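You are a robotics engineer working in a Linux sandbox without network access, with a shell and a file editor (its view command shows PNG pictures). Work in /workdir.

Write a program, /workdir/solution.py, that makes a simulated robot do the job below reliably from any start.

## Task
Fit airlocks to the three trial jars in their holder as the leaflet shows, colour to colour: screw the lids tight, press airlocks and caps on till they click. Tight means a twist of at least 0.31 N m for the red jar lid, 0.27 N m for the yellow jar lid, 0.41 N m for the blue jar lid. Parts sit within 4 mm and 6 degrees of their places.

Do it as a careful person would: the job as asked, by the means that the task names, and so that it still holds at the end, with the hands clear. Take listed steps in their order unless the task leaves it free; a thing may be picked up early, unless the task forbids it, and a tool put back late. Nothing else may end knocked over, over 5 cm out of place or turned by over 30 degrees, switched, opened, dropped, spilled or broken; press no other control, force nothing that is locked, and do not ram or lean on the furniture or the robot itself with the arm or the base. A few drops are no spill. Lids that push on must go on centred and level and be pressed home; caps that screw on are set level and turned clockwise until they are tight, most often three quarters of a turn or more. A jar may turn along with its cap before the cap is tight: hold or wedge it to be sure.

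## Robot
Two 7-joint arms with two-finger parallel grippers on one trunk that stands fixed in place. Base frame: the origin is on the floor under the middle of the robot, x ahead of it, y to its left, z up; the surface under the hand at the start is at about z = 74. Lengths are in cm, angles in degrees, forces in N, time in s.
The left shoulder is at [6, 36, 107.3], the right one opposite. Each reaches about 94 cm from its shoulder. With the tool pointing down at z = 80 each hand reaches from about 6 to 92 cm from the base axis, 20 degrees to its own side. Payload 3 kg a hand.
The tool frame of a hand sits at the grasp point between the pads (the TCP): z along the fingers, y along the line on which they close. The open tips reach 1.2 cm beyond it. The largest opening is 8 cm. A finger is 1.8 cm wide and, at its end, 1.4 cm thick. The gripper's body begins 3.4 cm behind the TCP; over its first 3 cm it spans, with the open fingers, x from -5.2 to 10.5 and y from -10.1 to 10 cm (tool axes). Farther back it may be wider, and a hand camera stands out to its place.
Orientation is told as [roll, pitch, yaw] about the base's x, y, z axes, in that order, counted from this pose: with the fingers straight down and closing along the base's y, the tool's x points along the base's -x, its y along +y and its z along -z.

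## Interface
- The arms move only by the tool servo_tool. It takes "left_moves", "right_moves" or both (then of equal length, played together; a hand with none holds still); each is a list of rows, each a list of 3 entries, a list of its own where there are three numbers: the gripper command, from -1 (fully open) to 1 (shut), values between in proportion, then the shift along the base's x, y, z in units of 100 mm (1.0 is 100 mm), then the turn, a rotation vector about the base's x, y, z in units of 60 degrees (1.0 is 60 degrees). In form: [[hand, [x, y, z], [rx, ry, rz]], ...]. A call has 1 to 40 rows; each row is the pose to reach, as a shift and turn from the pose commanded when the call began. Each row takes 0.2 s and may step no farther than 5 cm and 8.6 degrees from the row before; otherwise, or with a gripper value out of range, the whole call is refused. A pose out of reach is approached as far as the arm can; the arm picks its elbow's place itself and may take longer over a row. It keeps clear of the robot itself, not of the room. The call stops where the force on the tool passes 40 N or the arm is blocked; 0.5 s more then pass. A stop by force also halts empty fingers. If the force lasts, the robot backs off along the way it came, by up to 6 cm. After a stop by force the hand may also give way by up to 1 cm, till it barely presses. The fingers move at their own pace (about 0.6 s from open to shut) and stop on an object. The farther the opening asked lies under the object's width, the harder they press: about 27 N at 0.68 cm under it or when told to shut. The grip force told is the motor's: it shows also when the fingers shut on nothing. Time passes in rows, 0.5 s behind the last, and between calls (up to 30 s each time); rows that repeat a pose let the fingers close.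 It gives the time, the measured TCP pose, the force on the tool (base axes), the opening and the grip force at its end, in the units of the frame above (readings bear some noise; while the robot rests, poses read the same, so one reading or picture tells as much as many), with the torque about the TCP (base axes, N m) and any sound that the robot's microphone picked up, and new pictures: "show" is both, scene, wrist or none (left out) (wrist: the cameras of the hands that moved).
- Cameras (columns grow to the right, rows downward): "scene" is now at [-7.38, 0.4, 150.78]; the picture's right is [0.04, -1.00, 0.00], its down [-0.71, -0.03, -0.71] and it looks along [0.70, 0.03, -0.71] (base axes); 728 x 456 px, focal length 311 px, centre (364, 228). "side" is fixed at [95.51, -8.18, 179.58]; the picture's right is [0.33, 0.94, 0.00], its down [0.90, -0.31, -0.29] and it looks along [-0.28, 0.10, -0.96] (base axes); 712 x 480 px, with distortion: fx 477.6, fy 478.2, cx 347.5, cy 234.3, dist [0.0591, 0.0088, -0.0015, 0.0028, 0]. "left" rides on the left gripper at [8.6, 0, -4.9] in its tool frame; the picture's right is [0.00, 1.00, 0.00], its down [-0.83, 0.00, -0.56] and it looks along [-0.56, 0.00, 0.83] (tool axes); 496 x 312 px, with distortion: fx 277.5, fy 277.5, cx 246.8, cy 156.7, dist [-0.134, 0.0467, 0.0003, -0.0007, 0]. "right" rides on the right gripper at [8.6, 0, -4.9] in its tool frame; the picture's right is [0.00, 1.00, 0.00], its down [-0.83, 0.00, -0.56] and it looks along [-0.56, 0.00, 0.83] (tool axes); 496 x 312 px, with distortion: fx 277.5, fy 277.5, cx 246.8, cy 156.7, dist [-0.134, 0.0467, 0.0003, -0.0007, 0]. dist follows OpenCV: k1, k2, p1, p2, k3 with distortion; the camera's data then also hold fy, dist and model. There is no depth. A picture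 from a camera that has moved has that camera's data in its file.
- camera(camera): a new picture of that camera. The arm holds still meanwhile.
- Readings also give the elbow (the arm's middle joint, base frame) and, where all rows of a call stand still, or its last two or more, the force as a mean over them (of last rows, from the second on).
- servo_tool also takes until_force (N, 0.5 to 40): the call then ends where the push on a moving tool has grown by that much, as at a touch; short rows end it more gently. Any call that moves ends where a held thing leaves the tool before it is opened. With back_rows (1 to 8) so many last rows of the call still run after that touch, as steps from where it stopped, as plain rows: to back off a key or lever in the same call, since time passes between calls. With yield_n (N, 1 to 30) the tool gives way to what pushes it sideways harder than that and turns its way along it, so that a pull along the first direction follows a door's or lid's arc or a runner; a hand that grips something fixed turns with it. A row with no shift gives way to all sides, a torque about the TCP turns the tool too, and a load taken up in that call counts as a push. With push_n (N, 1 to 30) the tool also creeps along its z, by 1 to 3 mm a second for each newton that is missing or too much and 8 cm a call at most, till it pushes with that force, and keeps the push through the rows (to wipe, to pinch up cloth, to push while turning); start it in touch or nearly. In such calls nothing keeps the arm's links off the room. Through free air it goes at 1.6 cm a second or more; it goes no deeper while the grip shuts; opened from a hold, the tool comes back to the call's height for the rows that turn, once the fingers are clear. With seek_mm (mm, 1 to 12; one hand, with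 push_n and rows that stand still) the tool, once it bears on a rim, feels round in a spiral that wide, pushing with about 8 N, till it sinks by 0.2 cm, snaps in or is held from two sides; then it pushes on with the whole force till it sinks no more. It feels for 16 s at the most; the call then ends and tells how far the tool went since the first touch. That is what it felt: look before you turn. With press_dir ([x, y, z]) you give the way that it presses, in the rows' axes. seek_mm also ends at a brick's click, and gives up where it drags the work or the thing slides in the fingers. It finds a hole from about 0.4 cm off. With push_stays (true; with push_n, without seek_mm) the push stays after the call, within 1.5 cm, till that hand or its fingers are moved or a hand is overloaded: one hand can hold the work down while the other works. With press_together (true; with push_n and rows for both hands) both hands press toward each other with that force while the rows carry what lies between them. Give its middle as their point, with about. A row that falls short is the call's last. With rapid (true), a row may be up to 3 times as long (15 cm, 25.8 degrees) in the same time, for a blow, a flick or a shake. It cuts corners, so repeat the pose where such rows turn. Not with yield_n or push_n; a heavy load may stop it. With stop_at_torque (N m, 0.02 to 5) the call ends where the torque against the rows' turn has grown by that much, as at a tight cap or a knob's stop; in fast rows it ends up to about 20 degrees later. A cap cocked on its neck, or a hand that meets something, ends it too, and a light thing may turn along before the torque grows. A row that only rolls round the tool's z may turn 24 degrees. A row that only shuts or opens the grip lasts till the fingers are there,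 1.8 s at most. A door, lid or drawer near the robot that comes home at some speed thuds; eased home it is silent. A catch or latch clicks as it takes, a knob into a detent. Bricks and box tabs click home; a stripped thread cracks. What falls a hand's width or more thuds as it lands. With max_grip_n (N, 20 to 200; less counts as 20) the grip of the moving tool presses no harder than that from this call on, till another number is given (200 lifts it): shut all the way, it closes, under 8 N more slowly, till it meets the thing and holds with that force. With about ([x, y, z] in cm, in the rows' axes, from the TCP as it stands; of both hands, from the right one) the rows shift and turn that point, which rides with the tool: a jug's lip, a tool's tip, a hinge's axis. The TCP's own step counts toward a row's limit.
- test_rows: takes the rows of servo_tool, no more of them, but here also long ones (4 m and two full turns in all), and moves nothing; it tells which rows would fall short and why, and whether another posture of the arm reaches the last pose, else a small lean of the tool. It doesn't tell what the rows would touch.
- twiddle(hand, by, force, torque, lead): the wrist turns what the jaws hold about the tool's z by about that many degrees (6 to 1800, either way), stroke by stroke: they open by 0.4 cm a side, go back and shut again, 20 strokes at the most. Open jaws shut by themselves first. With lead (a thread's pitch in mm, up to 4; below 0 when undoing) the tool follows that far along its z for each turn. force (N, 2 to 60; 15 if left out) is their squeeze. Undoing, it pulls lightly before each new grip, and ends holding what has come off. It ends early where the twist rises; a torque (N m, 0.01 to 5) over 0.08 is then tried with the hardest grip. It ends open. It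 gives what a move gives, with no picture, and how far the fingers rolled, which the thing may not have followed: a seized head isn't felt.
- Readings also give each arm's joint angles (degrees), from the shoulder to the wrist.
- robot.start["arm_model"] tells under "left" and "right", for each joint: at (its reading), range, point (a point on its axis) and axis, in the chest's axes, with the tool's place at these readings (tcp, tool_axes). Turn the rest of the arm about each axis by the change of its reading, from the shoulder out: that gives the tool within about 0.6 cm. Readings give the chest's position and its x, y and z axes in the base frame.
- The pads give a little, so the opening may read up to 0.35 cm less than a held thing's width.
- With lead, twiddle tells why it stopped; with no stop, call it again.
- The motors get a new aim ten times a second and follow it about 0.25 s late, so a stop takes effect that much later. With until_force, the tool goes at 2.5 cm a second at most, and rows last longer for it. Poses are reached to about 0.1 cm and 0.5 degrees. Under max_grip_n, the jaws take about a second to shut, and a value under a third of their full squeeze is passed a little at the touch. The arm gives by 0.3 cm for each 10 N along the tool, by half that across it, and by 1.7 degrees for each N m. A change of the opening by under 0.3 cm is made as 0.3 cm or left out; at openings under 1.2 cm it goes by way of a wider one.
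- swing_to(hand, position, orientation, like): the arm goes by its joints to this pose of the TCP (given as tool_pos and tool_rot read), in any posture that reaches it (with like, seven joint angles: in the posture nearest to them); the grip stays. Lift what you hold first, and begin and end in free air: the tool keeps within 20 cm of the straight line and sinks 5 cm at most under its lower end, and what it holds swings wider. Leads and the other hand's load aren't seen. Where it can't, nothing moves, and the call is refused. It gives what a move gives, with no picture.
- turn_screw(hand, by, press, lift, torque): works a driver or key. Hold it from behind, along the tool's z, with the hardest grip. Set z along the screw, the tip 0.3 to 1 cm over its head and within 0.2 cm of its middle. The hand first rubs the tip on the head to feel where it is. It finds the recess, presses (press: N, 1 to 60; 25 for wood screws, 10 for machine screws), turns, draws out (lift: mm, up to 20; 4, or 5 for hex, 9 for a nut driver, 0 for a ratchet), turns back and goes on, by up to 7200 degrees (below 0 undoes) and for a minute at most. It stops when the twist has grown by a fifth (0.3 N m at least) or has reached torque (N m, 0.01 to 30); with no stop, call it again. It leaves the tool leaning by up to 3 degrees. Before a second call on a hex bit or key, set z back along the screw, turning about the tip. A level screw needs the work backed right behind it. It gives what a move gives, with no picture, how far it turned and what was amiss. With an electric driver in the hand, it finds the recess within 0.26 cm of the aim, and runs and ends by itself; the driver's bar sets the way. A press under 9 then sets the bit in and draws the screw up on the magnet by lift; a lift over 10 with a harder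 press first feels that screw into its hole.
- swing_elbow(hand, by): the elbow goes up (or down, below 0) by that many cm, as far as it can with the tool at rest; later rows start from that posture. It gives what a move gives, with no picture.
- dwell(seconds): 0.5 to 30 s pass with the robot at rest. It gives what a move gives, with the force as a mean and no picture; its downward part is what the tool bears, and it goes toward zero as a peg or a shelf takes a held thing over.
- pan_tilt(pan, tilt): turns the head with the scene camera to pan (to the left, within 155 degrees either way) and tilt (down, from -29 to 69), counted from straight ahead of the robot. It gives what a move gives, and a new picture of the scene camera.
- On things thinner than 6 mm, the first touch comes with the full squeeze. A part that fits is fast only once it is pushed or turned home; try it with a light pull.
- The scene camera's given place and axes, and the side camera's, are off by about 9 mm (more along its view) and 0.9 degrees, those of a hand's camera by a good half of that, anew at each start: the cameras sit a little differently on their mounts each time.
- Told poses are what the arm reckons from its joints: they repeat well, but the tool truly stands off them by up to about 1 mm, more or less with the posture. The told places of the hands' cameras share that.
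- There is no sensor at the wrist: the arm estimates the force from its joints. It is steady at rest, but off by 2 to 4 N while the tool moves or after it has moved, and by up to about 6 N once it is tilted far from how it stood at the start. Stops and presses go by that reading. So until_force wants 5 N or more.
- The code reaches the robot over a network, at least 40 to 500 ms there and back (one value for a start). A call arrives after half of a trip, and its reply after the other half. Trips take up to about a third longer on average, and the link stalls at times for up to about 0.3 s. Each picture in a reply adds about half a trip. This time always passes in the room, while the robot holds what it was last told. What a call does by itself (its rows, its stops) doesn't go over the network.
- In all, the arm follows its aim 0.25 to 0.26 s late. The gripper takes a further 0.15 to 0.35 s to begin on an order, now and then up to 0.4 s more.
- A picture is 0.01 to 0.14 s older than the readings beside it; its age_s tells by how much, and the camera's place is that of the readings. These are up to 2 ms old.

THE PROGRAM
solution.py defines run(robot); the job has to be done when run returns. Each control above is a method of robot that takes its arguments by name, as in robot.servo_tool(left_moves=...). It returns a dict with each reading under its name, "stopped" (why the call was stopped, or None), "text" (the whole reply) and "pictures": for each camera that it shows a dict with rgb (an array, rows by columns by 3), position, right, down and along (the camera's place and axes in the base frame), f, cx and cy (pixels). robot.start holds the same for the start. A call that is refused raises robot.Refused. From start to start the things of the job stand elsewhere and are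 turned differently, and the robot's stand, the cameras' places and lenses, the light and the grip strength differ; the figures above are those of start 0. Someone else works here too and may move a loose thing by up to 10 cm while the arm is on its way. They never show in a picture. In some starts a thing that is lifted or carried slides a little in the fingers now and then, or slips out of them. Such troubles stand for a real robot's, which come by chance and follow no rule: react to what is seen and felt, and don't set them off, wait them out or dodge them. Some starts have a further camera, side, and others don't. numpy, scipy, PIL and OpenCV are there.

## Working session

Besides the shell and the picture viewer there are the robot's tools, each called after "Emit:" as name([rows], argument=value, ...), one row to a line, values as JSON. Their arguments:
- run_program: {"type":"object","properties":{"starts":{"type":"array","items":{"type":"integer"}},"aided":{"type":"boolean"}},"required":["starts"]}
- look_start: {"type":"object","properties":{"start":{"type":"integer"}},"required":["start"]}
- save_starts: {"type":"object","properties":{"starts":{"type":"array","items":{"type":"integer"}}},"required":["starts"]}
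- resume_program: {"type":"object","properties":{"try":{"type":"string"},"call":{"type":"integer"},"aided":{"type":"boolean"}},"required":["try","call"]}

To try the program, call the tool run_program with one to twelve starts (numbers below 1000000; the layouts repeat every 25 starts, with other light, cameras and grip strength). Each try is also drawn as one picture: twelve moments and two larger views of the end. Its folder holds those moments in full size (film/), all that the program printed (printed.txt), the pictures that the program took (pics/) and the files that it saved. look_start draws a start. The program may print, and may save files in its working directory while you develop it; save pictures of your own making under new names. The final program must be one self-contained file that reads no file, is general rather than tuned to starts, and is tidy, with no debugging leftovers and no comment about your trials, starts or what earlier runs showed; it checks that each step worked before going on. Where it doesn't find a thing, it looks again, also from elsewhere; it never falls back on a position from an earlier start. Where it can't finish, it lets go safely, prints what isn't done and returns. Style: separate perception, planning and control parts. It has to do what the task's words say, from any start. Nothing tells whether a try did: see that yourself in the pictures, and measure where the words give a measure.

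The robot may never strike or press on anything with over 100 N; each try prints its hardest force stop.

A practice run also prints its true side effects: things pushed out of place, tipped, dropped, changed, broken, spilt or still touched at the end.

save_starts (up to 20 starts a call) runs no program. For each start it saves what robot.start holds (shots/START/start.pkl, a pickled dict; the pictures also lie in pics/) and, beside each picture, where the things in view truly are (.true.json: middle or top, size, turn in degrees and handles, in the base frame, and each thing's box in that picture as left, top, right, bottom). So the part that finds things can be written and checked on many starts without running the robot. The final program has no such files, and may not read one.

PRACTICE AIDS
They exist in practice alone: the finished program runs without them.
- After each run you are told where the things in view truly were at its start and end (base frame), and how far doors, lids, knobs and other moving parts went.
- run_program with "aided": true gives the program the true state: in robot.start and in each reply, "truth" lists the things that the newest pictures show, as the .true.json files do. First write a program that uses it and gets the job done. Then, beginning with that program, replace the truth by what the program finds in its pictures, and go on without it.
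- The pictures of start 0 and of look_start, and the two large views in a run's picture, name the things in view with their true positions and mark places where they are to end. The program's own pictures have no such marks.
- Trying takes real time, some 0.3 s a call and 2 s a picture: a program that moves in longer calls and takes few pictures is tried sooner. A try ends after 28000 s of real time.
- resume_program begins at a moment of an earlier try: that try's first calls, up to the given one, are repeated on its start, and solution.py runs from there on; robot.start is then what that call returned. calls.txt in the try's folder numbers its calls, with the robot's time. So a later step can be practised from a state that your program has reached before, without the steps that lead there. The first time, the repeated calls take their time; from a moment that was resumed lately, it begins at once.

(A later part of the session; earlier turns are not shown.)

Emit:
run_program(starts=[275,276,256,264,270,257,265,272,277,267])

```text
start 275: the program ran to its end; ended at 1140 s after 530 calls; force stops 0; side effects: none; picture: runs/030_start275/film.png
truly, at the start (base frame, cm): red trial jar middle [73.8, 16.3, 80.4], turned 172.0 degrees; white float middle [84.0, -11.3, 75.1], turned -92.0 degrees; yellow trial jar middle [90.6, 33.3, 76.7], turned -91.0 degrees; white float middle [76.7, -30.6, 75.1], turned 2.0 degrees; blue trial jar middle [77.5, 26.0, 80.4], turned -90.0 degrees; white float middle [72.1, -22.7, 76.6], turned 26.0 degrees; red jar lid middle [68.5, 37.9, 75.9], turned -17.0 degrees; red airlock middle [78.0, -19.0, 79.3], turned -90.0 degrees; red airlock cap middle [75.7, -9.3, 75.6], turned 15.0 degrees; yellow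 jar lid middle [68.5, 26.0, 75.9], turned -90.0 degrees; yellow airlock middle [94.2, -26.4, 75.7], turned -5.0 degrees; yellow airlock cap middle [62.8, -12.4, 75.6], turned 103.0 degrees; blue jar lid middle [55.6, 34.6, 75.9], turned 12.0 degrees; blue airlock middle [83.0, 5.1, 76.3], turned 15.0 degrees; blue airlock cap middle [50.5, -2.9, 74.6], turned 40.0 degrees; jar holder middle [64.0, 6.0, 76.8], turned -90.0 degrees
truly, at the end (base frame, cm): red trial jar middle [65.0, 15.4, 81.4], turned -118.0 degrees; white float middle [64.9, -3.4, 90.8], turned -6.0 degrees; yellow trial jar middle [64.8, 6.0, 81.4], turned -76.0 degrees; white float middle [64.9, 6.1, 90.8], turned 85.0 degrees; blue trial jar middle [64.8, -3.6, 81.4], turned 129.0 degrees; white float middle [64.7, 15.3, 90.8], turned -116.0 degrees; red jar lid middle [65.0, 15.4, 86.6], turned -80.0 degrees; red airlock middle [65.0, 15.4, 89.6], turned -83.0 degrees; red airlock cap middle [65.0, 15.4, 93.2], turned -91.0 degrees; yellow jar lid middle [64.8, 6.0, 86.6], turned -161.0 degrees; yellow airlock middle [64.8, 6.0, 89.6], turned -83.0 degrees; yellow airlock cap middle [64.8, 6.0, 93.2], turned 75.0 degrees; blue jar lid middle [64.8, -3.6, 86.6], turned -155.0 degrees; blue airlock middle [64.8, -3.6, 89.6], turned -84.0 degrees; blue airlock cap middle [64.8, -3.6, 93.2], turned 11.0 degrees
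red stack: done
yellow stack: done
blue stack: done

start 276: the program ran to its end; ended at 2382 s after 833 calls; force stops 0; side effects: none; picture: runs/030_start276/film.png
truly, at the start (base frame, cm): red trial jar middle [74.5, 22.1, 80.4], turned -114.0 degrees; white float middle [75.3, 12.9, 76.6], turned 106.0 degrees; yellow trial jar middle [91.9, 42.6, 76.8], turned 90.0 degrees; white float middle [71.1, -17.3, 76.6], turned 119.0 degrees; blue trial jar middle [77.5, 31.0, 80.4], turned -90.0 degrees; white float middle [69.2, -25.0, 75.0], turned -178.0 degrees; red jar lid middle [67.1, 45.4, 75.9], turned -114.0 degrees; red airlock middle [91.9, -17.6, 75.7], turned 178.0 degrees; red airlock cap middle [70.1, -8.0, 75.6], turned -107.0 degrees; yellow jar lid middle [68.5, 31.0, 75.9], turned -90.0 degrees; yellow airlock middle [77.1, -30.7, 75.7], turned 88.0 degrees; yellow airlock cap middle [51.6, 4.1, 74.6], turned 162.0 degrees; blue jar lid middle [57.3, 39.4, 75.9], turned 174.0 degrees; blue airlock middle [84.4, 15.1, 75.9], turned -27.0 degrees; blue airlock cap middle [62.9, -14.6, 75.6], turned 83.0 degrees; jar holder middle [64.0, 11.0, 76.8], turned -90.0 degrees
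truly, at the end (base frame, cm): red trial jar middle [65.0, 20.7, 81.4], turned 71.0 degrees; white float middle [65.0, 11.0, 90.8], turned -133.0 degrees; yellow trial jar middle [65.0, 11.0, 81.4], turned 50.0 degrees; white float middle [64.7, 1.4, 90.8], turned -31.0 degrees; blue trial jar middle [64.7, 1.4, 81.4], turned 0.0 degrees; white float middle [69.2, -25.0, 75.0], turned -178.0 degrees; red jar lid middle [65.0, 20.7, 86.6], turned 5.0 degrees; red airlock middle [65.0, 20.7, 89.6], turned 52.0 degrees; red airlock cap middle [70.1, -8.0, 75.6], turned -107.0 degrees; yellow jar lid middle [65.0, 11.0, 86.6], turned -158.0 degrees; yellow airlock middle [65.0, 11.0, 89.6], turned 66.0 degrees; yellow airlock cap middle [51.6, 4.1, 74.6], turned 162.0 degrees; blue jar lid middle [64.7, 1.4, 86.6], turned -116.0 degrees; blue airlock middle [64.7, 1.4, 89.6], turned 139.0 degrees; blue airlock cap middle [62.9, -14.6, 75.6], turned 83.0 degrees
no float for the red stack is found and in reach
no float for the red stack is found and in reach
no float for the red stack is found and in reach
no float for the red stack is found and in reach
DEV CAP [4, 5, 5]

start 256: the program ran to its end; ended at 1255 s after 526 calls; force stops 0; side effects: none; picture: runs/030_start256/film.png
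truly, at the start (base frame, cm): red trial jar middle [77.5, 6.1, 80.4], turned 102.0 degrees; white float middle [73.7, -13.5, 76.6], turned 112.0 degrees; yellow trial jar middle [77.2, 43.2, 76.8], turned -2.0 degrees; white float middle [69.5, -21.7, 76.6], turned 117.0 degrees; blue trial jar middle [79.8, 20.6, 80.4], turned -3.0 degrees; white float middle [84.9, -23.3, 75.0], turned -95.0 degrees; red jar lid middle [67.1, 32.2, 75.9], turned -54.0 degrees; red airlock middle [69.1, -28.0, 76.6], turned -115.0 degrees; red airlock cap middle [76.5, -3.7, 75.6], turned -2.0 degrees; yellow jar lid middle [68.5, 21.0, 75.9], turned -90.0 degrees; yellow airlock middle [91.5, -34.3, 75.7], turned 174.0 degrees; yellow airlock cap middle [64.8, -35.8, 74.6], turned -47.0 degrees; blue jar lid middle [56.6, 30.6, 75.9], turned -45.0 degrees; blue airlock middle [79.7, -14.8, 76.6], turned -82.0 degrees; blue airlock cap middle [49.8, -6.7, 74.6], turned 149.0 degrees; jar holder middle [64.0, 1.0, 76.8], turned -90.0 degrees
truly, at the end (base frame, cm): red trial jar middle [65.0, 10.6, 81.4], turned 156.0 degrees; white float middle [64.8, 0.8, 90.8], turned 81.0 degrees; yellow trial jar middle [64.8, 1.0, 81.4], turned 168.0 degrees; white float middle [64.7, -8.5, 90.8], turned 104.0 degrees; blue trial jar middle [64.7, -8.6, 81.4], turned -59.0 degrees; white float middle [65.1, 10.5, 90.8], turned -89.0 degrees; red jar lid middle [65.0, 10.7, 86.6], turned 119.0 degrees; red airlock middle [65.0, 10.7, 89.6], turned -39.0 degrees; red airlock cap middle [65.0, 10.7, 93.2], turned 97.0 degrees; yellow jar lid middle [64.8, 1.0, 86.6], turned -170.0 degrees; yellow airlock middle [64.8, 1.0, 89.6], turned -3.0 degrees; yellow airlock cap middle [64.8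, 1.0, 93.2], turned 19.0 degrees; blue jar lid middle [64.7, -8.6, 86.6], turned -27.0 degrees; blue airlock middle [64.7, -8.6, 89.6], turned -38.0 degrees; blue airlock cap middle [64.7, -8.6, 93.2], turned 21.0 degrees; straining cloth middle [67.0, -50.1, 76.0], its own corners [[63.6, -44.5, 74.1], [62.1, -54.5, 74.1], [69.2, -58.0, 74.1], [72.8, -40.5, 74.1]], 29% lying open
the yellow airlock slipped out of the right hand
red stack: done
yellow stack: done
blue stack: done

start 264: the program ran to its end; ended at 1124 s after 492 calls; force stops 0; side effects: none; picture: runs/030_start264/film.png
truly, at the start (base frame, cm): red trial jar middle [78.3, 2.7, 80.4], turned -139.0 degrees; white float middle [73.4, -10.6, 76.6], turned 75.0 degrees; yellow trial jar middle [78.5, 45.1, 76.8], turned 1.0 degrees; white float middle [73.4, -31.9, 76.6], turned 27.0 degrees; blue trial jar middle [77.5, 21.0, 80.4], turned -90.0 degrees; white float middle [83.9, -23.6, 75.0], turned 87.0 degrees; red jar lid middle [68.0, 33.9, 75.9], turned -178.0 degrees; red airlock middle [73.6, -23.9, 76.6], turned -179.0 degrees; red airlock cap middle [74.3, 14.8, 75.6], turned -97.0 degrees; yellow jar lid middle [68.5, 21.0, 75.9], turned -90.0 degrees; yellow airlock middle [92.7, -31.0, 75.7], turned -13.0 degrees; yellow airlock cap middle [61.5, -21.0, 75.6], turned 83.0 degrees; blue jar lid middle [53.4, 29.1, 75.5], turned -47.0 degrees; blue airlock middle [74.6, -17.6, 76.6], turned -17.0 degrees; blue airlock cap middle [67.9, -31.9, 75.6], turned 110.0 degrees; jar holder middle [64.0, 1.0, 76.8], turned -90.0 degrees
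truly, at the end (base frame, cm): red trial jar middle [64.9, 10.5, 81.4], turned 142.0 degrees; white float middle [65.0, 0.9, 90.8], turned 30.0 degrees; yellow trial jar middle [65.0, 1.1, 81.4], turned 59.0 degrees; white float middle [64.9, 10.4, 90.8], turned -175.0 degrees; blue trial jar middle [64.9, -8.6, 81.4], turned -125.0 degrees; white float middle [64.9, -8.5, 90.8], turned 148.0 degrees; red jar lid middle [64.9, 10.5, 86.6], turned -6.0 degrees; red airlock middle [64.9, 10.5, 89.6], turned -26.0 degrees; red airlock cap middle [64.9, 10.5, 93.2], turned -67.0 degrees; yellow jar lid middle [65.0, 1.1, 86.6], turned -165.0 degrees; yellow airlock middle [65.0, 1.1, 89.6], turned -37.0 degrees; yellow airlock cap middle [65.0, 1.1, 93.2], turned 144.0 degrees; blue jar lid middle [64.9, -8.6, 86.6], turned 151.0 degrees; blue airlock middle [64.9, -8.6, 89.6], turned -47.0 degrees; blue airlock cap middle [64.9, -8.6, 93.3], turned -48.0 degrees; straining cloth middle [67.0, -50.1, 76.0], its own corners [[63.6, -44.5, 74.1], [62.1, -54.5, 74.1], [69.2, -58.0, 74.1], [72.8, -40.5, 74.1]], 29% lying open
red stack: done
yellow stack: done
blue stack: done

start 270: the program ran to its end; ended at 1497 s after 648 calls; force stops 0; side effects: none; picture: runs/030_start270/film.png
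truly, at the start (base frame, cm): red trial jar middle [75.2, 3.8, 80.4], turned -20.0 degrees; white float middle [79.2, -21.2, 75.0], turned 90.0 degrees; yellow trial jar middle [79.9, 31.2, 79.4], turned -30.0 degrees; white float middle [78.9, -28.6, 75.0], turned -89.0 degrees; blue trial jar middle [76.6, 21.1, 80.4], turned 172.0 degrees; white float middle [66.3, -31.6, 76.6], turned -107.0 degrees; red jar lid middle [62.8, 34.2, 75.9], turned -134.0 degrees; red airlock middle [68.7, -23.7, 78.2], turned -139.0 degrees; red airlock cap middle [73.8, -12.5, 75.6], turned -115.0 degrees; yellow jar lid middle [66.9, 20.3, 75.9], turned -96.0 degrees; yellow airlock middle [65.7, -23.6, 76.6], turned 4.0 degrees; yellow airlock cap middle [56.8, -29.1, 75.6], turned -39.0 degrees; blue jar lid middle [55.5, 25.5, 75.9], turned -90.0 degrees; blue airlock middle [65.6, -16.9, 76.7], turned -178.0 degrees; blue airlock cap middle [62.2, -36.4, 74.6], turned 89.0 degrees; jar holder middle [59.0, 1.0, 76.8], turned -90.0 degrees
truly, at the end (base frame, cm): red trial jar middle [59.8, 10.4, 81.4], turned 163.0 degrees; white float middle [59.7, 10.4, 90.8], turned 64.0 degrees; yellow trial jar middle [59.8, 0.9, 81.4], turned -49.0 degrees; white float middle [60.1, -8.7, 90.8], turned 81.0 degrees; blue trial jar middle [59.9, -8.4, 81.4], turned -103.0 degrees; white float middle [59.7, 0.9, 90.8], turned -32.0 degrees; red jar lid middle [59.8, 10.4, 86.6], turned -2.0 degrees; red airlock middle [59.8, 10.4, 89.6], turned 143.0 degrees; red airlock cap middle [59.8, 10.4, 93.2], turned 57.0 degrees; yellow jar lid middle [59.8, 0.9, 86.6], turned -172.0 degrees; yellow airlock middle [59.8, 0.9, 89.6], turned 165.0 degrees; yellow airlock cap middle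 [59.8, 0.9, 93.2], turned 100.0 degrees; blue jar lid middle [59.9, -8.4, 86.6], turned -13.0 degrees; blue airlock middle [59.9, -8.4, 89.6], turned -36.0 degrees; blue airlock cap middle [59.9, -8.4, 93.2], turned -116.0 degrees; straining cloth middle [62.0, -50.1, 76.0], its own corners [[58.6, -44.5, 74.1], [57.1, -54.5, 74.1], [64.2, -58.0, 74.1], [67.8, -40.5, 74.1]], 29% lying open
the left arm's swing fell short: stopped (left hand): the held thing left the tool; the commanded pose is now the measured one
red stack: done
yellow stack: done
blue stack: done

start 257: the program ran to its end; ended at 1051 s after 471 calls; force stops 0; side effects: none; picture: runs/030_start257/film.png
truly, at the start (base frame, cm): red trial jar middle [74.5, 14.0, 80.4], turned -103.0 degrees; white float middle [78.8, -10.8, 75.1], turned -83.0 degrees; yellow trial jar middle [80.1, 37.4, 79.4], turned -36.0 degrees; white float middle [64.5, -19.0, 76.6], turned -90.0 degrees; blue trial jar middle [72.5, 26.0, 80.4], turned -90.0 degrees; white float middle [67.3, -23.3, 76.6], turned 127.0 degrees; red jar lid middle [62.3, 38.6, 75.9], turned -99.0 degrees; red airlock middle [73.0, -19.0, 79.3], turned -90.0 degrees; red airlock cap middle [68.9, 4.1, 75.6], turned 11.0 degrees; yellow jar lid middle [63.5, 26.0, 75.9], turned -90.0 degrees; yellow airlock middle [76.5, -24.0, 76.6], turned -168.0 degrees; yellow airlock cap middle [62.2, -13.2, 75.6], turned -130.0 degrees; blue jar lid middle [52.4, 39.6, 75.7], turned 170.0 degrees; blue airlock middle [74.8, 5.3, 76.6], turned -156.0 degrees; blue airlock cap middle [44.1, -1.5, 74.6], turned 169.0 degrees; jar holder middle [59.0, 6.0, 76.8], turned -90.0 degrees
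truly, at the end (base frame, cm): red trial jar middle [59.9, 15.5, 81.4], turned -162.0 degrees; white float middle [60.0, 15.5, 90.8], turned -127.0 degrees; yellow trial jar middle [59.9, 6.0, 81.4], turned -67.0 degrees; white float middle [60.0, -3.6, 90.8], turned 120.0 degrees; blue trial jar middle [59.9, -3.6, 81.4], turned -128.0 degrees; white float middle [59.8, 6.0, 90.8], turned -165.0 degrees; red jar lid middle [59.9, 15.5, 86.6], turned 121.0 degrees; red airlock middle [59.9, 15.5, 89.6], turned -98.0 degrees; red airlock cap middle [59.9, 15.5, 93.2], turned -131.0 degrees; yellow jar lid middle [59.9, 6.0, 86.6], turned -174.0 degrees; yellow airlock middle [59.9, 6.0, 89.6], turned 14.0 degrees; yellow airlock cap middle [59.9, 6.0, 93.2], turned 161.0 degrees; blue jar lid middle [59.9, -3.6, 86.6], turned 51.0 degrees; blue airlock middle [59.9, -3.6, 89.6], turned 41.0 degrees; blue airlock cap middle [59.9, -3.6, 93.2], turned 12.0 degrees; straining cloth middle [62.0, -45.1, 76.0], its own corners [[58.6, -39.5, 74.1], [57.1, -49.5, 74.1], [64.2, -53.0, 74.1], [67.8, -35.5, 74.1]], 29% lying open
red stack: done
yellow stack: done
blue stack: done

start 265: the program ran to its end; ended at 1006 s after 481 calls; force stops 0; side effects: none; picture: runs/030_start265/film.png
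truly, at the start (base frame, cm): red trial jar middle [74.8, 12.9, 80.4], turned 37.0 degrees; white float middle [84.1, -12.0, 75.0], turned 91.0 degrees; yellow trial jar middle [79.6, 44.0, 76.8], turned 174.0 degrees; white float middle [73.1, -21.1, 76.6], turned -141.0 degrees; blue trial jar middle [77.5, 21.0, 80.4], turned -90.0 degrees; white float middle [71.8, -31.9, 76.6], turned 122.0 degrees; red jar lid middle [66.9, 33.8, 75.9], turned 161.0 degrees; red airlock middle [81.5, -22.7, 76.6], turned 132.0 degrees; red airlock cap middle [76.3, -10.7, 75.6], turned -131.0 degrees; yellow jar lid middle [68.5, 21.0, 75.9], turned -90.0 degrees; yellow airlock middle [78.0, -30.0, 79.3], turned -90.0 degrees; yellow airlock cap middle [64.7, -19.4, 75.6], turned 159.0 degrees; blue jar lid middle [57.3, 33.9, 75.8], turned -100.0 degrees; blue airlock middle [79.1, 4.0, 76.6], turned -175.0 degrees; blue airlock cap middle [49.9, -4.1, 74.6], turned 125.0 degrees; jar holder middle [64.0, 1.0, 76.8], turned -90.0 degrees
truly, at the end (base frame, cm): red trial jar middle [64.7, 10.7, 81.4], turned -13.0 degrees; white float middle [65.1, -8.4, 90.8], turned 60.0 degrees; yellow trial jar middle [64.9, 0.9, 81.4], turned -129.0 degrees; white float middle [65.0, 0.7, 90.8], turned 24.0 degrees; blue trial jar middle [64.9, -8.5, 81.4], turned -128.0 degrees; white float middle [64.5, 10.6, 90.8], turned -49.0 degrees; red jar lid middle [64.7, 10.7, 86.6], turned -26.0 degrees; red airlock middle [64.7, 10.7, 89.6], turned 113.0 degrees; red airlock cap middle [64.7, 10.7, 93.2], turned 56.0 degrees; yellow jar lid middle [64.9, 0.9, 86.6], turned -178.0 degrees; yellow airlock middle [64.9, 0.9, 89.6], turned -23.0 degrees; yellow airlock cap middle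 [64.9, 0.9, 93.2], turned -112.0 degrees; blue jar lid middle [64.9, -8.5, 86.6], turned 128.0 degrees; blue airlock middle [64.9, -8.5, 89.6], turned 65.0 degrees; blue airlock cap middle [64.9, -8.5, 93.2], turned -3.0 degrees
red stack: done
yellow stack: done
blue stack: done

start 272: the program ran to its end; ended at 837 s after 407 calls; force stops 0; side effects: none; picture: runs/030_start272/film.png
truly, at the start (base frame, cm): red trial jar middle [80.2, 8.3, 80.4], turned -168.0 degrees; white float middle [78.7, -0.1, 76.6], turned 164.0 degrees; yellow trial jar middle [80.0, 37.9, 79.4], turned -125.0 degrees; white float middle [72.4, -24.6, 76.6], turned -98.0 degrees; blue trial jar middle [80.5, 19.3, 80.4], turned -3.0 degrees; white float middle [73.3, -32.7, 76.6], turned 138.0 degrees; red jar lid middle [69.5, 29.3, 75.9], turned -101.0 degrees; red airlock middle [83.2, -22.1, 77.3], turned -98.0 degrees; red airlock cap middle [69.3, -18.6, 75.6], turned 4.0 degrees; yellow jar lid middle [68.5, 21.0, 75.9], turned -90.0 degrees; yellow airlock middle [78.0, -30.0, 79.3], turned -90.0 degrees; yellow airlock cap middle [62.3, -18.7, 75.6], turned 65.0 degrees; blue jar lid middle [61.5, 34.8, 75.9], turned -106.0 degrees; blue airlock middle [73.3, -13.5, 76.6], turned 23.0 degrees; blue airlock cap middle [64.5, -33.9, 75.3], turned -113.0 degrees; jar holder middle [64.0, 1.0, 76.8], turned -90.0 degrees
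truly, at the end (base frame, cm): red trial jar middle [64.9, 10.4, 81.4], turned 125.0 degrees; white float middle [64.8, 1.0, 90.8], turned 13.0 degrees; yellow trial jar middle [64.9, 0.9, 81.4], turned -154.0 degrees; white float middle [64.8, -8.5, 90.8], turned 104.0 degrees; blue trial jar middle [64.8, -8.5, 81.4], turned -40.0 degrees; white float middle [64.9, 10.4, 90.8], turned -49.0 degrees; red jar lid middle [64.9, 10.4, 86.6], turned 176.0 degrees; red airlock middle [64.9, 10.4, 89.6], turned 27.0 degrees; red airlock cap middle [64.9, 10.4, 93.2], turned -168.0 degrees; yellow jar lid middle [64.9, 0.9, 86.6], turned -166.0 degrees; yellow airlock middle [64.9, 0.9, 89.6], turned -31.0 degrees; yellow airlock cap middle [64.9, 0.9, 93.2], turned 140.0 degrees; blue jar lid middle [64.8, -8.5, 86.6], turned 83.0 degrees; blue airlock middle [64.8, -8.5, 89.6], turned -63.0 degrees; blue airlock cap middle [64.8, -8.5, 93.2], turned -30.0 degrees; straining cloth middle [67.0, -50.1, 76.0], its own corners [[63.6, -44.5, 74.1], [62.1, -54.5, 74.1], [69.2, -58.0, 74.1], [72.9, -40.5, 74.1]], 29% lying open
red stack: done
yellow stack: done
blue stack: done

start 277: the program ran to its end; ended at 1137 s after 516 calls; force stops 0; side effects: none; picture: runs/030_start277/film.png
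truly, at the start (base frame, cm): red trial jar middle [75.2, 2.2, 80.4], turned -97.0 degrees; white float middle [83.1, -18.7, 75.6], turned -134.0 degrees; yellow trial jar middle [87.1, 30.7, 79.4], turned 114.0 degrees; white float middle [69.5, -24.0, 76.6], turned -90.0 degrees; blue trial jar middle [76.2, 10.5, 80.4], turned -146.0 degrees; white float middle [83.4, -34.2, 75.0], turned -128.0 degrees; red jar lid middle [66.8, 30.7, 75.9], turned 66.0 degrees; red airlock middle [74.5, -24.4, 76.7], turned -178.0 degrees; red airlock cap middle [75.3, -9.5, 75.6], turned 118.0 degrees; yellow jar lid middle [70.5, 21.0, 75.9], turned 99.0 degrees; yellow airlock middle [81.4, -25.3, 76.6], turned 166.0 degrees; yellow airlock cap middle [67.3, -40.0, 74.6], turned 101.0 degrees; blue jar lid middle [57.3, 31.5, 75.9], turned -44.0 degrees; blue airlock middle [82.4, -7.8, 76.6], turned -7.0 degrees; blue airlock cap middle [60.8, -17.6, 75.6], turned 97.0 degrees; jar holder middle [64.0, 1.0, 76.8], turned -90.0 degrees
truly, at the end (base frame, cm): red trial jar middle [64.8, 10.5, 81.4], turned -156.0 degrees; white float middle [64.9, 10.5, 90.8], turned 24.0 degrees; yellow trial jar middle [65.0, 0.9, 81.4], turned -30.0 degrees; white float middle [65.1, 0.9, 90.8], turned 0.0 degrees; blue trial jar middle [64.7, -8.5, 81.4], turned -67.0 degrees; white float middle [64.6, -8.7, 90.8], turned 82.0 degrees; red jar lid middle [64.8, 10.5, 86.6], turned -121.0 degrees; red airlock middle [64.8, 10.5, 89.6], turned -8.0 degrees; red airlock cap middle [64.8, 10.5, 93.2], turned -145.0 degrees; yellow jar lid middle [65.0, 0.9, 86.6], turned -90.0 degrees; yellow airlock middle [65.0, 0.9, 89.6], turned -49.0 degrees; yellow airlock cap middle [65.0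, 0.9, 93.2], turned 176.0 degrees; blue jar lid middle [64.7, -8.5, 86.6], turned 5.0 degrees; blue airlock middle [64.7, -8.5, 89.6], turned 151.0 degrees; blue airlock cap middle [64.7, -8.5, 93.2], turned -165.0 degrees; straining cloth middle [67.0, -50.1, 76.0], its own corners [[63.6, -44.5, 74.1], [62.1, -54.5, 74.1], [69.2, -58.0, 74.1], [72.8, -40.5, 74.1]], 29% lying open
the blue airlock isn't where it was
the blue airlock slipped out of the right hand
red stack: done
yellow stack: done
blue stack: done

start 267: the program ran to its end; ended at 1149 s after 500 calls; force stops 0; side effects: none; picture: runs/030_start267/film.png
truly, at the start (base frame, cm): red trial jar middle [71.4, 9.2, 80.4], turned -106.0 degrees; white float middle [71.7, -14.8, 76.6], turned -90.0 degrees; yellow trial jar middle [76.1, 34.3, 80.4], turned 65.0 degrees; white float middle [64.5, -24.0, 76.6], turned -90.0 degrees; blue trial jar middle [73.4, 22.4, 80.4], turned 109.0 degrees; white float middle [64.6, -36.7, 75.0], turned 178.0 degrees; red jar lid middle [62.4, 35.6, 75.8], turned -150.0 degrees; red airlock middle [79.9, -25.5, 75.6], turned -12.0 degrees; red airlock cap middle [62.8, -18.7, 75.6], turned -65.0 degrees; yellow jar lid middle [63.5, 21.0, 75.9], turned -90.0 degrees; yellow airlock middle [68.1, -27.3, 76.7], turned -174.0 degrees; yellow airlock cap middle [42.3, -38.7, 74.6], turned -100.0 degrees; blue jar lid middle [50.6, 31.5, 75.9], turned 16.0 degrees; blue airlock middle [79.8, -18.7, 75.6], turned -5.0 degrees; blue airlock cap middle [59.7, -24.9, 75.6], turned -179.0 degrees; jar holder middle [59.0, 1.0, 76.8], turned -90.0 degrees
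truly, at the end (base frame, cm): red trial jar middle [59.7, 10.5, 81.4], turned -171.0 degrees; white float middle [59.9, 0.8, 90.8], turned -60.0 degrees; yellow trial jar middle [59.9, 0.9, 81.4], turned 167.0 degrees; white float middle [59.9, 10.3, 90.8], turned 91.0 degrees; blue trial jar middle [59.9, -8.7, 81.4], turned 76.0 degrees; white float middle [60.1, -8.9, 90.8], turned 89.0 degrees; red jar lid middle [59.7, 10.5, 86.6], turned 141.0 degrees; red airlock middle [59.7, 10.5, 89.6], turned -83.0 degrees; red airlock cap middle [59.7, 10.5, 93.2], turned -133.0 degrees; yellow jar lid middle [59.9, 0.9, 86.6], turned -136.0 degrees; yellow airlock middle [59.9, 0.9, 89.6], turned -72.0 degrees; yellow airlock cap middle [59.9, 0.9, 93.2], turned 78.0 degrees; blue jar lid middle [59.9, -8.7, 86.6], turned 180.0 degrees; blue airlock middle [59.9, -8.7, 89.6], turned 74.0 degrees; blue airlock cap middle [59.9, -8.7, 93.2], turned -170.0 degrees; straining cloth middle [62.0, -50.1, 76.0], its own corners [[58.6, -44.5, 74.1], [57.1, -54.5, 74.1], [64.2, -58.0, 74.1], [67.8, -40.5, 74.1]], 29% lying open
the yellow airlock slipped out of the right hand
the yellow airlock isn't where it was
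the blue cap slipped out of the right hand
red stack: done
yellow stack: done
blue stack: done
```

```bash
cd /workdir; grep -n -i "float\|PRINT\|REFUSED\|stopped" runs/030_start276/dev.txt | cut -c1-230 | head -70
```

```text
17:      white float r0.91 at [75.32 12.93 76.65] t0.0 
18:      white float r0.85 at [ 71.11 -17.29  76.66] t0.0 
19:      white float r0.76 at [ 69.22 -25.04  75.05] t90.0
20:[44 126s w433]  rest v18 white float r0.43 at [ 69.19 -24.93  75.05] t90.0 moved [-0.04  0.12  0.  ] 0
25:      white float r0.71 at [ 69.22 -25.04  75.05] t90.0
26:[101 315s w705]  rest v43 white float r0.43 at [ 69.2  -24.96  75.05] t90.0 moved [-0.03  0.08  0.  ] 0
50:[147 462s w949] REFUSED swing_to was refused: it found no way there; nothing moved {'position': array([ 53., -17., 102.]), 'like': array([44., 45., -0., 58., 14., 92., 43.])} left [-19.0, 45.9, 22.0, 66.4, -18.1, 50.7, -177.1] 
147:[323 843s w1643] REFUSED swing_to was refused: it found no way there; nothing moved {'position': array([ 65.,  11., 118.]), 'like': array([ 21.,  57.,  10.,  29.,  52., 102., -92.])} right [-64.2, 29.5, 82.1, 101.0, -46.6, 50.
192:[407 1076s w2087] PLAN 13.8s white float -> yellow left cost 1.40 open 3.7 w2.1 off [0.  0.  1.7] slant 10 lean 10
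194:[413 1106s w2114]  rest v84 white float r0.76 at [75.37 12.94 76.65] t0.0 moved [ 0.05  0.01 -0.  ] 0
198:[421 1122s w2141]  held v85 white float r0.67 at [65.14 10.87 97.78] t0.5 moved [-0.06  0.01 -0.09] 0.4 w2.02
200:[423 1128s w2149]   feel 7 short 0.08 [65.01 10.97 95.17] F [-1.8 -0.3 -1.2] white float r0.67 at [65.   10.98 93.6 ] t0.3
201:[426 1132s w2154]  fitted v86+0 white float r0.65 at [65.04 11.   90.8 ] t0.1 moved [ 0.05 -0.03 -0.  ]
203:[426 1132s w2225] PLAN 46.0s white float -> blue right cost 1.24 open 3.7 w2.1 off [0.  0.  1.7] slant 0 lean 0
204:[430 1172s w2261]  rest v87 white float r0.91 at [ 71.11 -17.31  76.66] t0.0 moved [ 0.   -0.02 -0.  ] 0
208:[438 1191s w2294]  held v88 white float r0.85 at [64.69  1.34 97.64] t0.1 moved [0. 0. 0.] 0.0 w1.99
210:[440 1196s w2302]   feel 7 short 0.06 [64.68  1.4  95.1 ] F [ 0.6 -1.4  1.8] white float r0.85 at [64.72  1.38 93.42] t0.4
211:[443 1200s w2307]  fitted v89+0 white float r0.56 at [64.68  1.46 90.8 ] t0.0 moved [ 0.    0.05 -0.  ]
214:[443 1200s w2307] PRINT no float for the red stack is found and in reach
217:[485 1294s w2419]  review white float r0.40 at [64.6  20.62 92.47] t13.4
226:      white float r0.60 at [ 69.21 -25.03  75.05] t90.0
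227:[487 1315s w2450]  rest v108 white float r0.42 at [ 69.2  -24.97  75.05] t90.0 moved [-0.    0.06  0.  ] 1
233:      white float r0.54 at [ 69.21 -25.04  75.05] t90.0
234:[561 1554s w2725]  rest v133 white float r0.42 at [ 69.18 -24.95  75.05] t90.0 moved [-0.03  0.08 -0.  ] 0
236:[561 1554s w2726] PRINT no float for the red stack is found and in reach
239:[603 1646s w2833]  review white float r0.41 at [65.16 20.77 92.3 ] t13.6
254:[675 1877s w3152] PRINT no float for the red stack is found and in reach
257:[714 1991s w3263]  review white float r0.39 at [64.81 20.7  92.78] t32.8
266:      white float r0.54 at [ 60.38 -39.07  76.01] t40.6
267:[716 2026s w3320]  rest v194 white float r0.40 at [ 59.6  -36.31  76.01] t40.6 moved [-0.78  2.76  0.  ] 6
273:[788 2227s w3547] PRINT no float for the red stack is found and in reach
276:[828 2346s w3655]  review white float r0.39 at [64.62 20.67 92.44] t14.1
285:[831 2382s w3721] PRINT DEV CAP [4, 5, 5]
```

```bash
cd /workdir && cat src/6_plan.py
```

```text
# ======================================================================== planning: grasps

SIDES = {"left": 1, "right": -1}
PARKING = {side: np.array([36.0, 56.0 * sign, 108.0]) for side, sign in SIDES.items()}
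HOVER = 2.5  # how far over a rim a part is held to be lined up
SPOTS = {(x, sign * y): cost for sign in (-1, 1) for x, y, cost in (  # to put parts aside, in the holder's frame
    (-1, 27, 0), (8, 27, 0), (-1, 22, 0.1), (8, 21, 0.2), (-15, 28, 0.4), (-15, 19, 0.4), (-16, 9, 0.8), (-17, 37, 1))}


@dataclass(eq=False)
class Grasp:
    """The tool's pose in the frame of a part."""
    offset: np.ndarray
    rot: np.ndarray
    width: float
    cost: float = 0.0
    spread: float = 0.0  # how much wider the jaws have to be to get round the part


def across(kind, height, slant, side=-1, short=0.0, cost=0.0):
    """Jaws across a part, the tool slanted from its axis, the camera toward its top (1) or its foot (-1)."""
    z = -turn(Y, slant) @ UP
    return Grasp(height * UP + short * X, np.column_stack([np.cross(side * Y, z), side * Y, z]), 2 * kind.widest, cost)


def lengthwise(height, short, width, skew, lean, side, cost):
    """Jaws on the two ends of a part, turned from its axis by the skew and leaning about their closing line."""
    axes = turn(X, skew) @ turn(UP, lean) @ np.column_stack([np.cross(side * UP, -X), side * UP, -X])
    return Grasp(height * UP + short * X, axes, width, cost)


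def skewed(grasp, degrees):
    """A grasp with the jaws turned about the tool's z; as they close, they turn the part square."""
    a = np.radians(abs(degrees))
    return replace(grasp, rot=grasp.rot @ turn(UP, degrees), cost=grasp.cost + a * 2.5,
                   spread=grasp.width * (1 / np.cos(a) - 1) + 1.8 * np.tan(a))


def clear_of(kind, grasps):
    body = Part.at(kind, "white", np.zeros(3), UP)
    return [grasp for grasp in grasps if body.distance(PALM_POINTS @ grasp.rot.T + grasp.offset).min() > 0.3]


def slants(most, step):
    return [(slant, side) for slant in np.arange(0, most + 1, step) for side in (-1, 1) if slant or side < 0]


@cache
def fitting_grasps(kind):
    """The ways to hold a part from which it can be fitted; the hand's camera has to see what matters."""
    if kind is JAR:
        found = [across(kind, t, slant, side, 0, slant / 200 + 0.15 * (side > 0) + abs(t - 2.3) / 5)
                 for t in (2.3, 2.8) for slant, side in slants(90, 15)]
    elif kind is AIRLOCK:
        found = [across(kind, t, slant, side, short, abs(slant - 30) / 100 + abs(t - 2.4) / 10 + short / 3)
                 for t in (2.4, 1.0) for slant, side in slants(90, 10) for short in (0, 0.6) if side < 0]
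    elif kind is FLOAT:
        found = [across(kind, t, slant, side, short, slant / 200 + 0.1 * (side > 0) + abs(t - 1.7) / 5 + short / 4)
                 for t in (1.7, 1.2) for slant, side in slants(90, 10) for short in (0, 0.4, 0.7) if slant or not short]
    else:
        found = [across(kind, 1.4 - kind.half, 0)]
    return clear_of(kind, found)


@cache
def moving_grasps(kind):
    """The ways to hold a part that do for getting it out of a tight place."""
    if kind in (LID, CAP):
        return [across(kind, 1.4 - kind.half + slant / 100, slant, side, short, slant / 60 + short / 2)
                for slant, side in slants(40, 10) for short in (0, 0.4)]
    heights = {JAR: (2.3, 0, -2.3, -4.2), AIRLOCK: (3.3, 1.5, -0.8), FLOAT: (1.5, 0.8, 0, -0.8, -1.5)}[kind]
    found = [across(kind, t, slant, side, short, abs(t) / kind.half / 3 + short / 3)
             for t in heights for slant, side in slants(150, 10) for short in (0.3, 0.7)]
    leans = list(product(range(-50, 51, 10), (-1, 1)))
    if kind is AIRLOCK:
        found += [replace(across(kind, -3.4, slant, side, 0.3, 1.0), width=0.9)
                  for slant, side in slants(170, 10) if slant > 60]
        found += [skewed(grasp, degrees) for grasp in found if grasp.offset[0] < 0.5 for degrees in (-25, 25)]
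        found += [lengthwise(0.85, 1.8, 6.1, skew, 0, side, 1.0) for skew in (-8, 0, 8) for side in (-1, 1)]
        found += [replace(lengthwise(0.85, 1.6, 6.1, skew, lean, side, 1.3), spread=0.7)
                  for skew in (-15, 15) for lean, side in leans]
        found += [lengthwise(1.1, 0.5, 6.5, skew, lean, side, 0.8) for skew in (-30, 30) for lean, side in leans]
    if kind is FLOAT:
        found += [lengthwise(0, short, 3.3 + abs(skew) / 35, skew, 0, side, 0.3 + abs(skew) / 40)
                  for short in (0.35, 0.75) for skew in (-20, 0, 20) for side in (-1, 1)]
        found += [lengthwise(0, 0.6, 3.8, skew, lean, side, 1.0 + abs(skew) / 40)
                  for skew in (-55, -40, -25, 25, 40, 55) for lean, side in leans]
    return clear_of(kind, found)


@dataclass
class Stance:
    """A pose of the tool at a part, the way back from it, and the arm and the posture that reach it."""
    grasp: Grasp
    position: np.ndarray
    rot: np.ndarray
    back: np.ndarray
    cost: float
    opening: float = 0.0
    side: str = None
    joints: np.ndarray = None


def stack(stances, *names):
    return (np.array([getattr(stance, name) for stance in stances]) for name in names)


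def with_room(room, stances):
    """Those stances that the open hand can come down to, each with its opening and the cost of tight room."""
    positions, rots, backs = stack(stances, "position", "rot", "back")
    widths = np.array([stance.grasp.width + stance.grasp.spread for stance in stances])
    openings, worth = widths.copy(), np.full(len(stances), -np.inf)
    for gap, loss in ((0.35, 0.45), (0.8, 0.0)):
        opening = np.minimum(widths + 2 * gap, 8.0)
        free = np.where(np.isfinite(worth) | (gap < 0.5), np.inf, 0)
        for share, lift in ((0, 0), (0.5, 0), (1, 0), (1, 4), (1, 9)):
            k = np.nonzero(free > 0.03)[0]
            if len(k):
                at = positions[k] + share * backs[k] + lift * UP
                free[k] = np.minimum(free[k], room.hand_room(at, rots[k], opening[k]))
        better = (free > 0.03) & (free - loss > worth)
        openings[better], worth[better] = opening[better], free[better] - loss
    return [replace(stance, opening=opening, cost=stance.cost + 0.4 * (1.5 - free) ** 2)
            for stance, opening, free in zip(stances, openings, worth) if np.isfinite(free)]


def within_reach(side, kinematics, room, stances):
    """Those stances that an arm reaches, each with its posture and the cost of its strain."""
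    positions, rots, backs = stack(stances, "position", "rot", "back")
    joints, strain = kinematics.solve(positions, rots)
    before, reached = kinematics.track(joints, positions + backs, rots, 10, False)
    links = np.minimum(room.link_room(kinematics, joints), room.link_room(kinematics, before))
    margin = np.minimum(kinematics.margin(joints), kinematics.margin(before))
    apart = np.linalg.norm((positions - PARKING[side] * [1, -1, 1])[:, :2], axis=1) > 33
    cramped = ramp(kinematics.links(before)[:, 2, 0], 28, 18)  # the wrist comes near the trunk
    rises = kinematics.track(before, positions + backs + 10 * UP, rots, 6, False)[1]
    costs = strain + 0.1 * (3 - links) + cramped + 0.7 * ~rises
    costs = np.where(reached & apart & (links > 0.5) & (margin > 4), costs, np.inf)
    return [replace(stance, side=side, joints=q, cost=stance.cost + cost)
            for stance, q, cost in zip(stances, joints, costs) if np.isfinite(cost)]


def best_stance(arms, room, stances, further=lambda stance: 0.0, slack=0.5):
    """A cheap stance that one of the arms can take, counting the cost of what follows from it."""
    stances, best = sorted(stances, key=lambda stance: stance.cost), None
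    for first in range(0, len(stances), 200):
        if best and stances[first].cost + slack > best.cost:
            break
        roomy = with_room(room, stances[first:first + 200])
        roomy = [stance for stance in roomy if not best or stance.cost < best.cost]
        reached = [stance for arm in arms.items() for stance in within_reach(*arm, room, roomy)] if roomy else []
        for stance in sorted(reached, key=lambda stance: stance.cost):
            if best and stance.cost + slack / 2 > best.cost:
                break
            stance.cost += further(stance)
            if stance.cost < (best.cost if best else np.inf):
                best = stance
    return best


def spun(part, step):
    """The part's axes rolled about its axis, from where x is as steep as it can be."""
    lead = UP if abs(part.axis[2]) < 0.999 else X
    x = unit(lead - part.axis * (part.axis @ lead))
    return np.column_stack([x, np.cross(part.axis, x), part.axis]) @ turn(UP, np.arange(0, 360, step))


def from_above(part, grasps, cost=0.0):
    """The stances at a part that rests on the bench. Jaws that close level are preferred."""
    frames, found = spun(part, 15 if abs(part.axis[2]) > 0.95 else 7.5), []
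    for grasp in grasps:
        positions, rots = part.centre + frames @ grasp.offset, frames @ grasp.rot
        lowest = placed(corners(*PALM[0]), positions, rots)[..., 2].min(1)
        found += [Stance(grasp, positions[k], rots[k], -4.5 * rots[k, :, 2], cost + grasp.cost + 3 * rots[k, 2, 1] ** 2)
                  for k in np.nonzero((rots[:, 2, 2] < -0.45) & (lowest > TABLE + 0.25))[0]]
    return found


def at_seat(seat, grasp):
    """The stances that hold a part at its seat. A float is let go as deep in its cup as the fingers allow."""
    frames, rise = spun(seat, 7.5), 0.0
    positions, rots = seat.centre + frames @ grasp.offset, frames @ grasp.rot
    if seat.kind is FLOAT:
        rim = seat.centre[2] + TOUCH[FLOAT] - FLOAT.half
        rise = max(0.0, rim + 0.35 - placed(finger_points(grasp.width), positions, rots)[..., 2].min())
    return [Stance(grasp, position + rise * UP, rot, (TOUCH[seat.kind] - rise + HOVER) * UP, 0.3 * rise)
            for position, rot in zip(positions, rots) if rise < 3.7]


def set_down(bench, part, grasp):
    """The stances that hold a part just over a free spot, standing or with its top toward the robot."""
    kind, found = part.kind, []
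    room = Room(bench, [other for other in bench.parts if other is not part])
    axes = [(UP, 0.0)] * (kind is not AIRLOCK)
    if kind.half > kind.widest:
        axes += [(turn(UP, heading) @ -bench.holder.rot[:, 0], 0.2 + abs(heading) / 150)
                 for heading in range(-135, 181, 45)]
    for (spot, spot_cost), (axis, axis_cost) in product(SPOTS.items(), axes):
        centre = bench.holder.world(np.r_[spot, 0])
        centre[2] = bench.floors(centre)[0] + kind.reach_down(axis[2]) + 0.4
        there = Part.at(kind, part.colour, centre, axis)
        free = room.distance(there.hull()[None], 8)[0]
        if free > 2.5:
            found += from_above(there, [grasp], spot_cost + axis_cost + ramp(free, 8, 2.5))
    return found


def plan_taking(arms, room, part, grasps, releases):
    """The best stance to take a part with a grasp from which one of its releases can be reached."""
    @cache
    def cost_of_release(grasp, side):
        stance = best_stance({side: arms[side]}, room, releases(grasp))
        return stance.cost if stance else np.inf

    return best_stance(arms, room, from_above(part, grasps), lambda stance: cost_of_release(stance.grasp, stance.side))


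def walled_in(arms, bench, part):
    """Whether the stacks will leave no way to take a part by the time its turn comes."""
    kinds = list(SEATS)
    room = Room(bench, [bench.seat(kind, colour) for kind in kinds[:kinds.index(part.kind) + 1] for colour in COLOURS])
    grasps = fitting_grasps(CAP) if part.kind is CAP else moving_grasps(part.kind)
    return best_stance(arms, room, from_above(part, grasps), slack=np.inf) is None


def viewing_pose(target, rot, distance):
    return target - rot @ (LENS + distance * SIGHT)


def plan_look(arms, room, target, heading, lean, distance):
    """A stance from which a hand's camera looks at a point, about with a heading, a lean and from a distance."""
    stances, open_hand = [], Grasp(np.zeros(3), np.eye(3), 8.0)
    for aside, more, scale in product(range(-40, 41, 20), (-15, 0, 15), (1, 1.25, 1.5)):
        rot = tool_axes(heading + aside, lean + more)
        position = viewing_pose(target, rot, distance * scale)
        sight = target - np.outer(np.arange(4, distance * scale), rot @ SIGHT)
        cost = abs(aside) / 80 + abs(more) / 100 + scale + 2 * (room.gap(sight[None], 1)[0] < 0.7)
        if room.gap(placed(PALM_POINTS, position[None], rot[None]), 2)[0] > 1.5:
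            stances.append(Stance(open_hand, position, rot, np.zeros(3), cost))
    return best_stance(arms, room, stances)


# ======================================================================== planning: ways

UNFOLDED = np.radians([0, 15, 0, 100, 0, 65, -45])  # a posture high over the bench, for ways out of awkward ones


def raised(kinematics, pose, heights):
    """Postures with the tool straight over a pose (position, rot, joints), at each height or as near as it gets."""
    position, rot, joints = pose
    above = position + np.outer(np.maximum(heights - position[2], 0), UP)
    q, reached = kinematics.track(np.tile(joints, (len(above), 1)), above, rot, 15, False)
    reached &= kinematics.margin(q) > min(3, kinematics.margin(joints))
    return q[np.maximum.accumulate(np.arange(len(q)) * reached)]


def swings(kinematics, first, last, count):
    """The postures after the first that split a swing so that the tool keeps near the straight line."""
    q = np.linspace(first, last, count + 1)
    positions, rots = kinematics.forward(q)[:2]
    return kinematics.track(q, np.linspace(positions[0], positions[-1], count + 1), rots, 8 * (count > 1), False)[0][1:]


def swing_room(kinematics, room, stops, points):
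    """How much room the arm and the points that ride on its tool have in the swings from stop to stop."""
    least = np.inf
    for first, last in pairwise(stops):
        q = np.linspace(first, last, 6 + int(np.abs(last - first).sum() * 5))
        positions, rots = kinematics.forward(q)[:2]
        off = np.linalg.norm(np.cross(positions - positions[0], unit(positions[-1] - positions[0] + 1e-6)), axis=1)
        if off.max() > 15 or positions[[0, -1], 2].min() - positions[:, 2].min() > 4:
            return -np.inf
        least = min(least, room.gap(placed(points, positions, rots), 3).min(), room.link_room(kinematics, q).min())
    return least


def plan_way(kinematics, room, start, end, points):
    """The postures of a way that rises from one pose, swings across and ends over another; and its room."""
    heights = np.arange(TABLE + 8, TABLE + 45, 4)
    ends, best = list(zip(raised(kinematics, start, heights), raised(kinematics, end, heights))), (None, -np.inf)
    for detour, count, (first, last) in product(([], [UNFOLDED]), (1, 2, 4), ends):
        if detour and best[1] > 1.0:
            break
        stops = np.vstack([first, *(swings(kinematics, *leg, count) for leg in pairwise([first, *detour, last]))])
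        free = swing_room(kinematics, room, stops, points)
        if free > best[1] + 0.2:
            best = stops, free
        if free > 2.5:
            return stops, free
    return best
```

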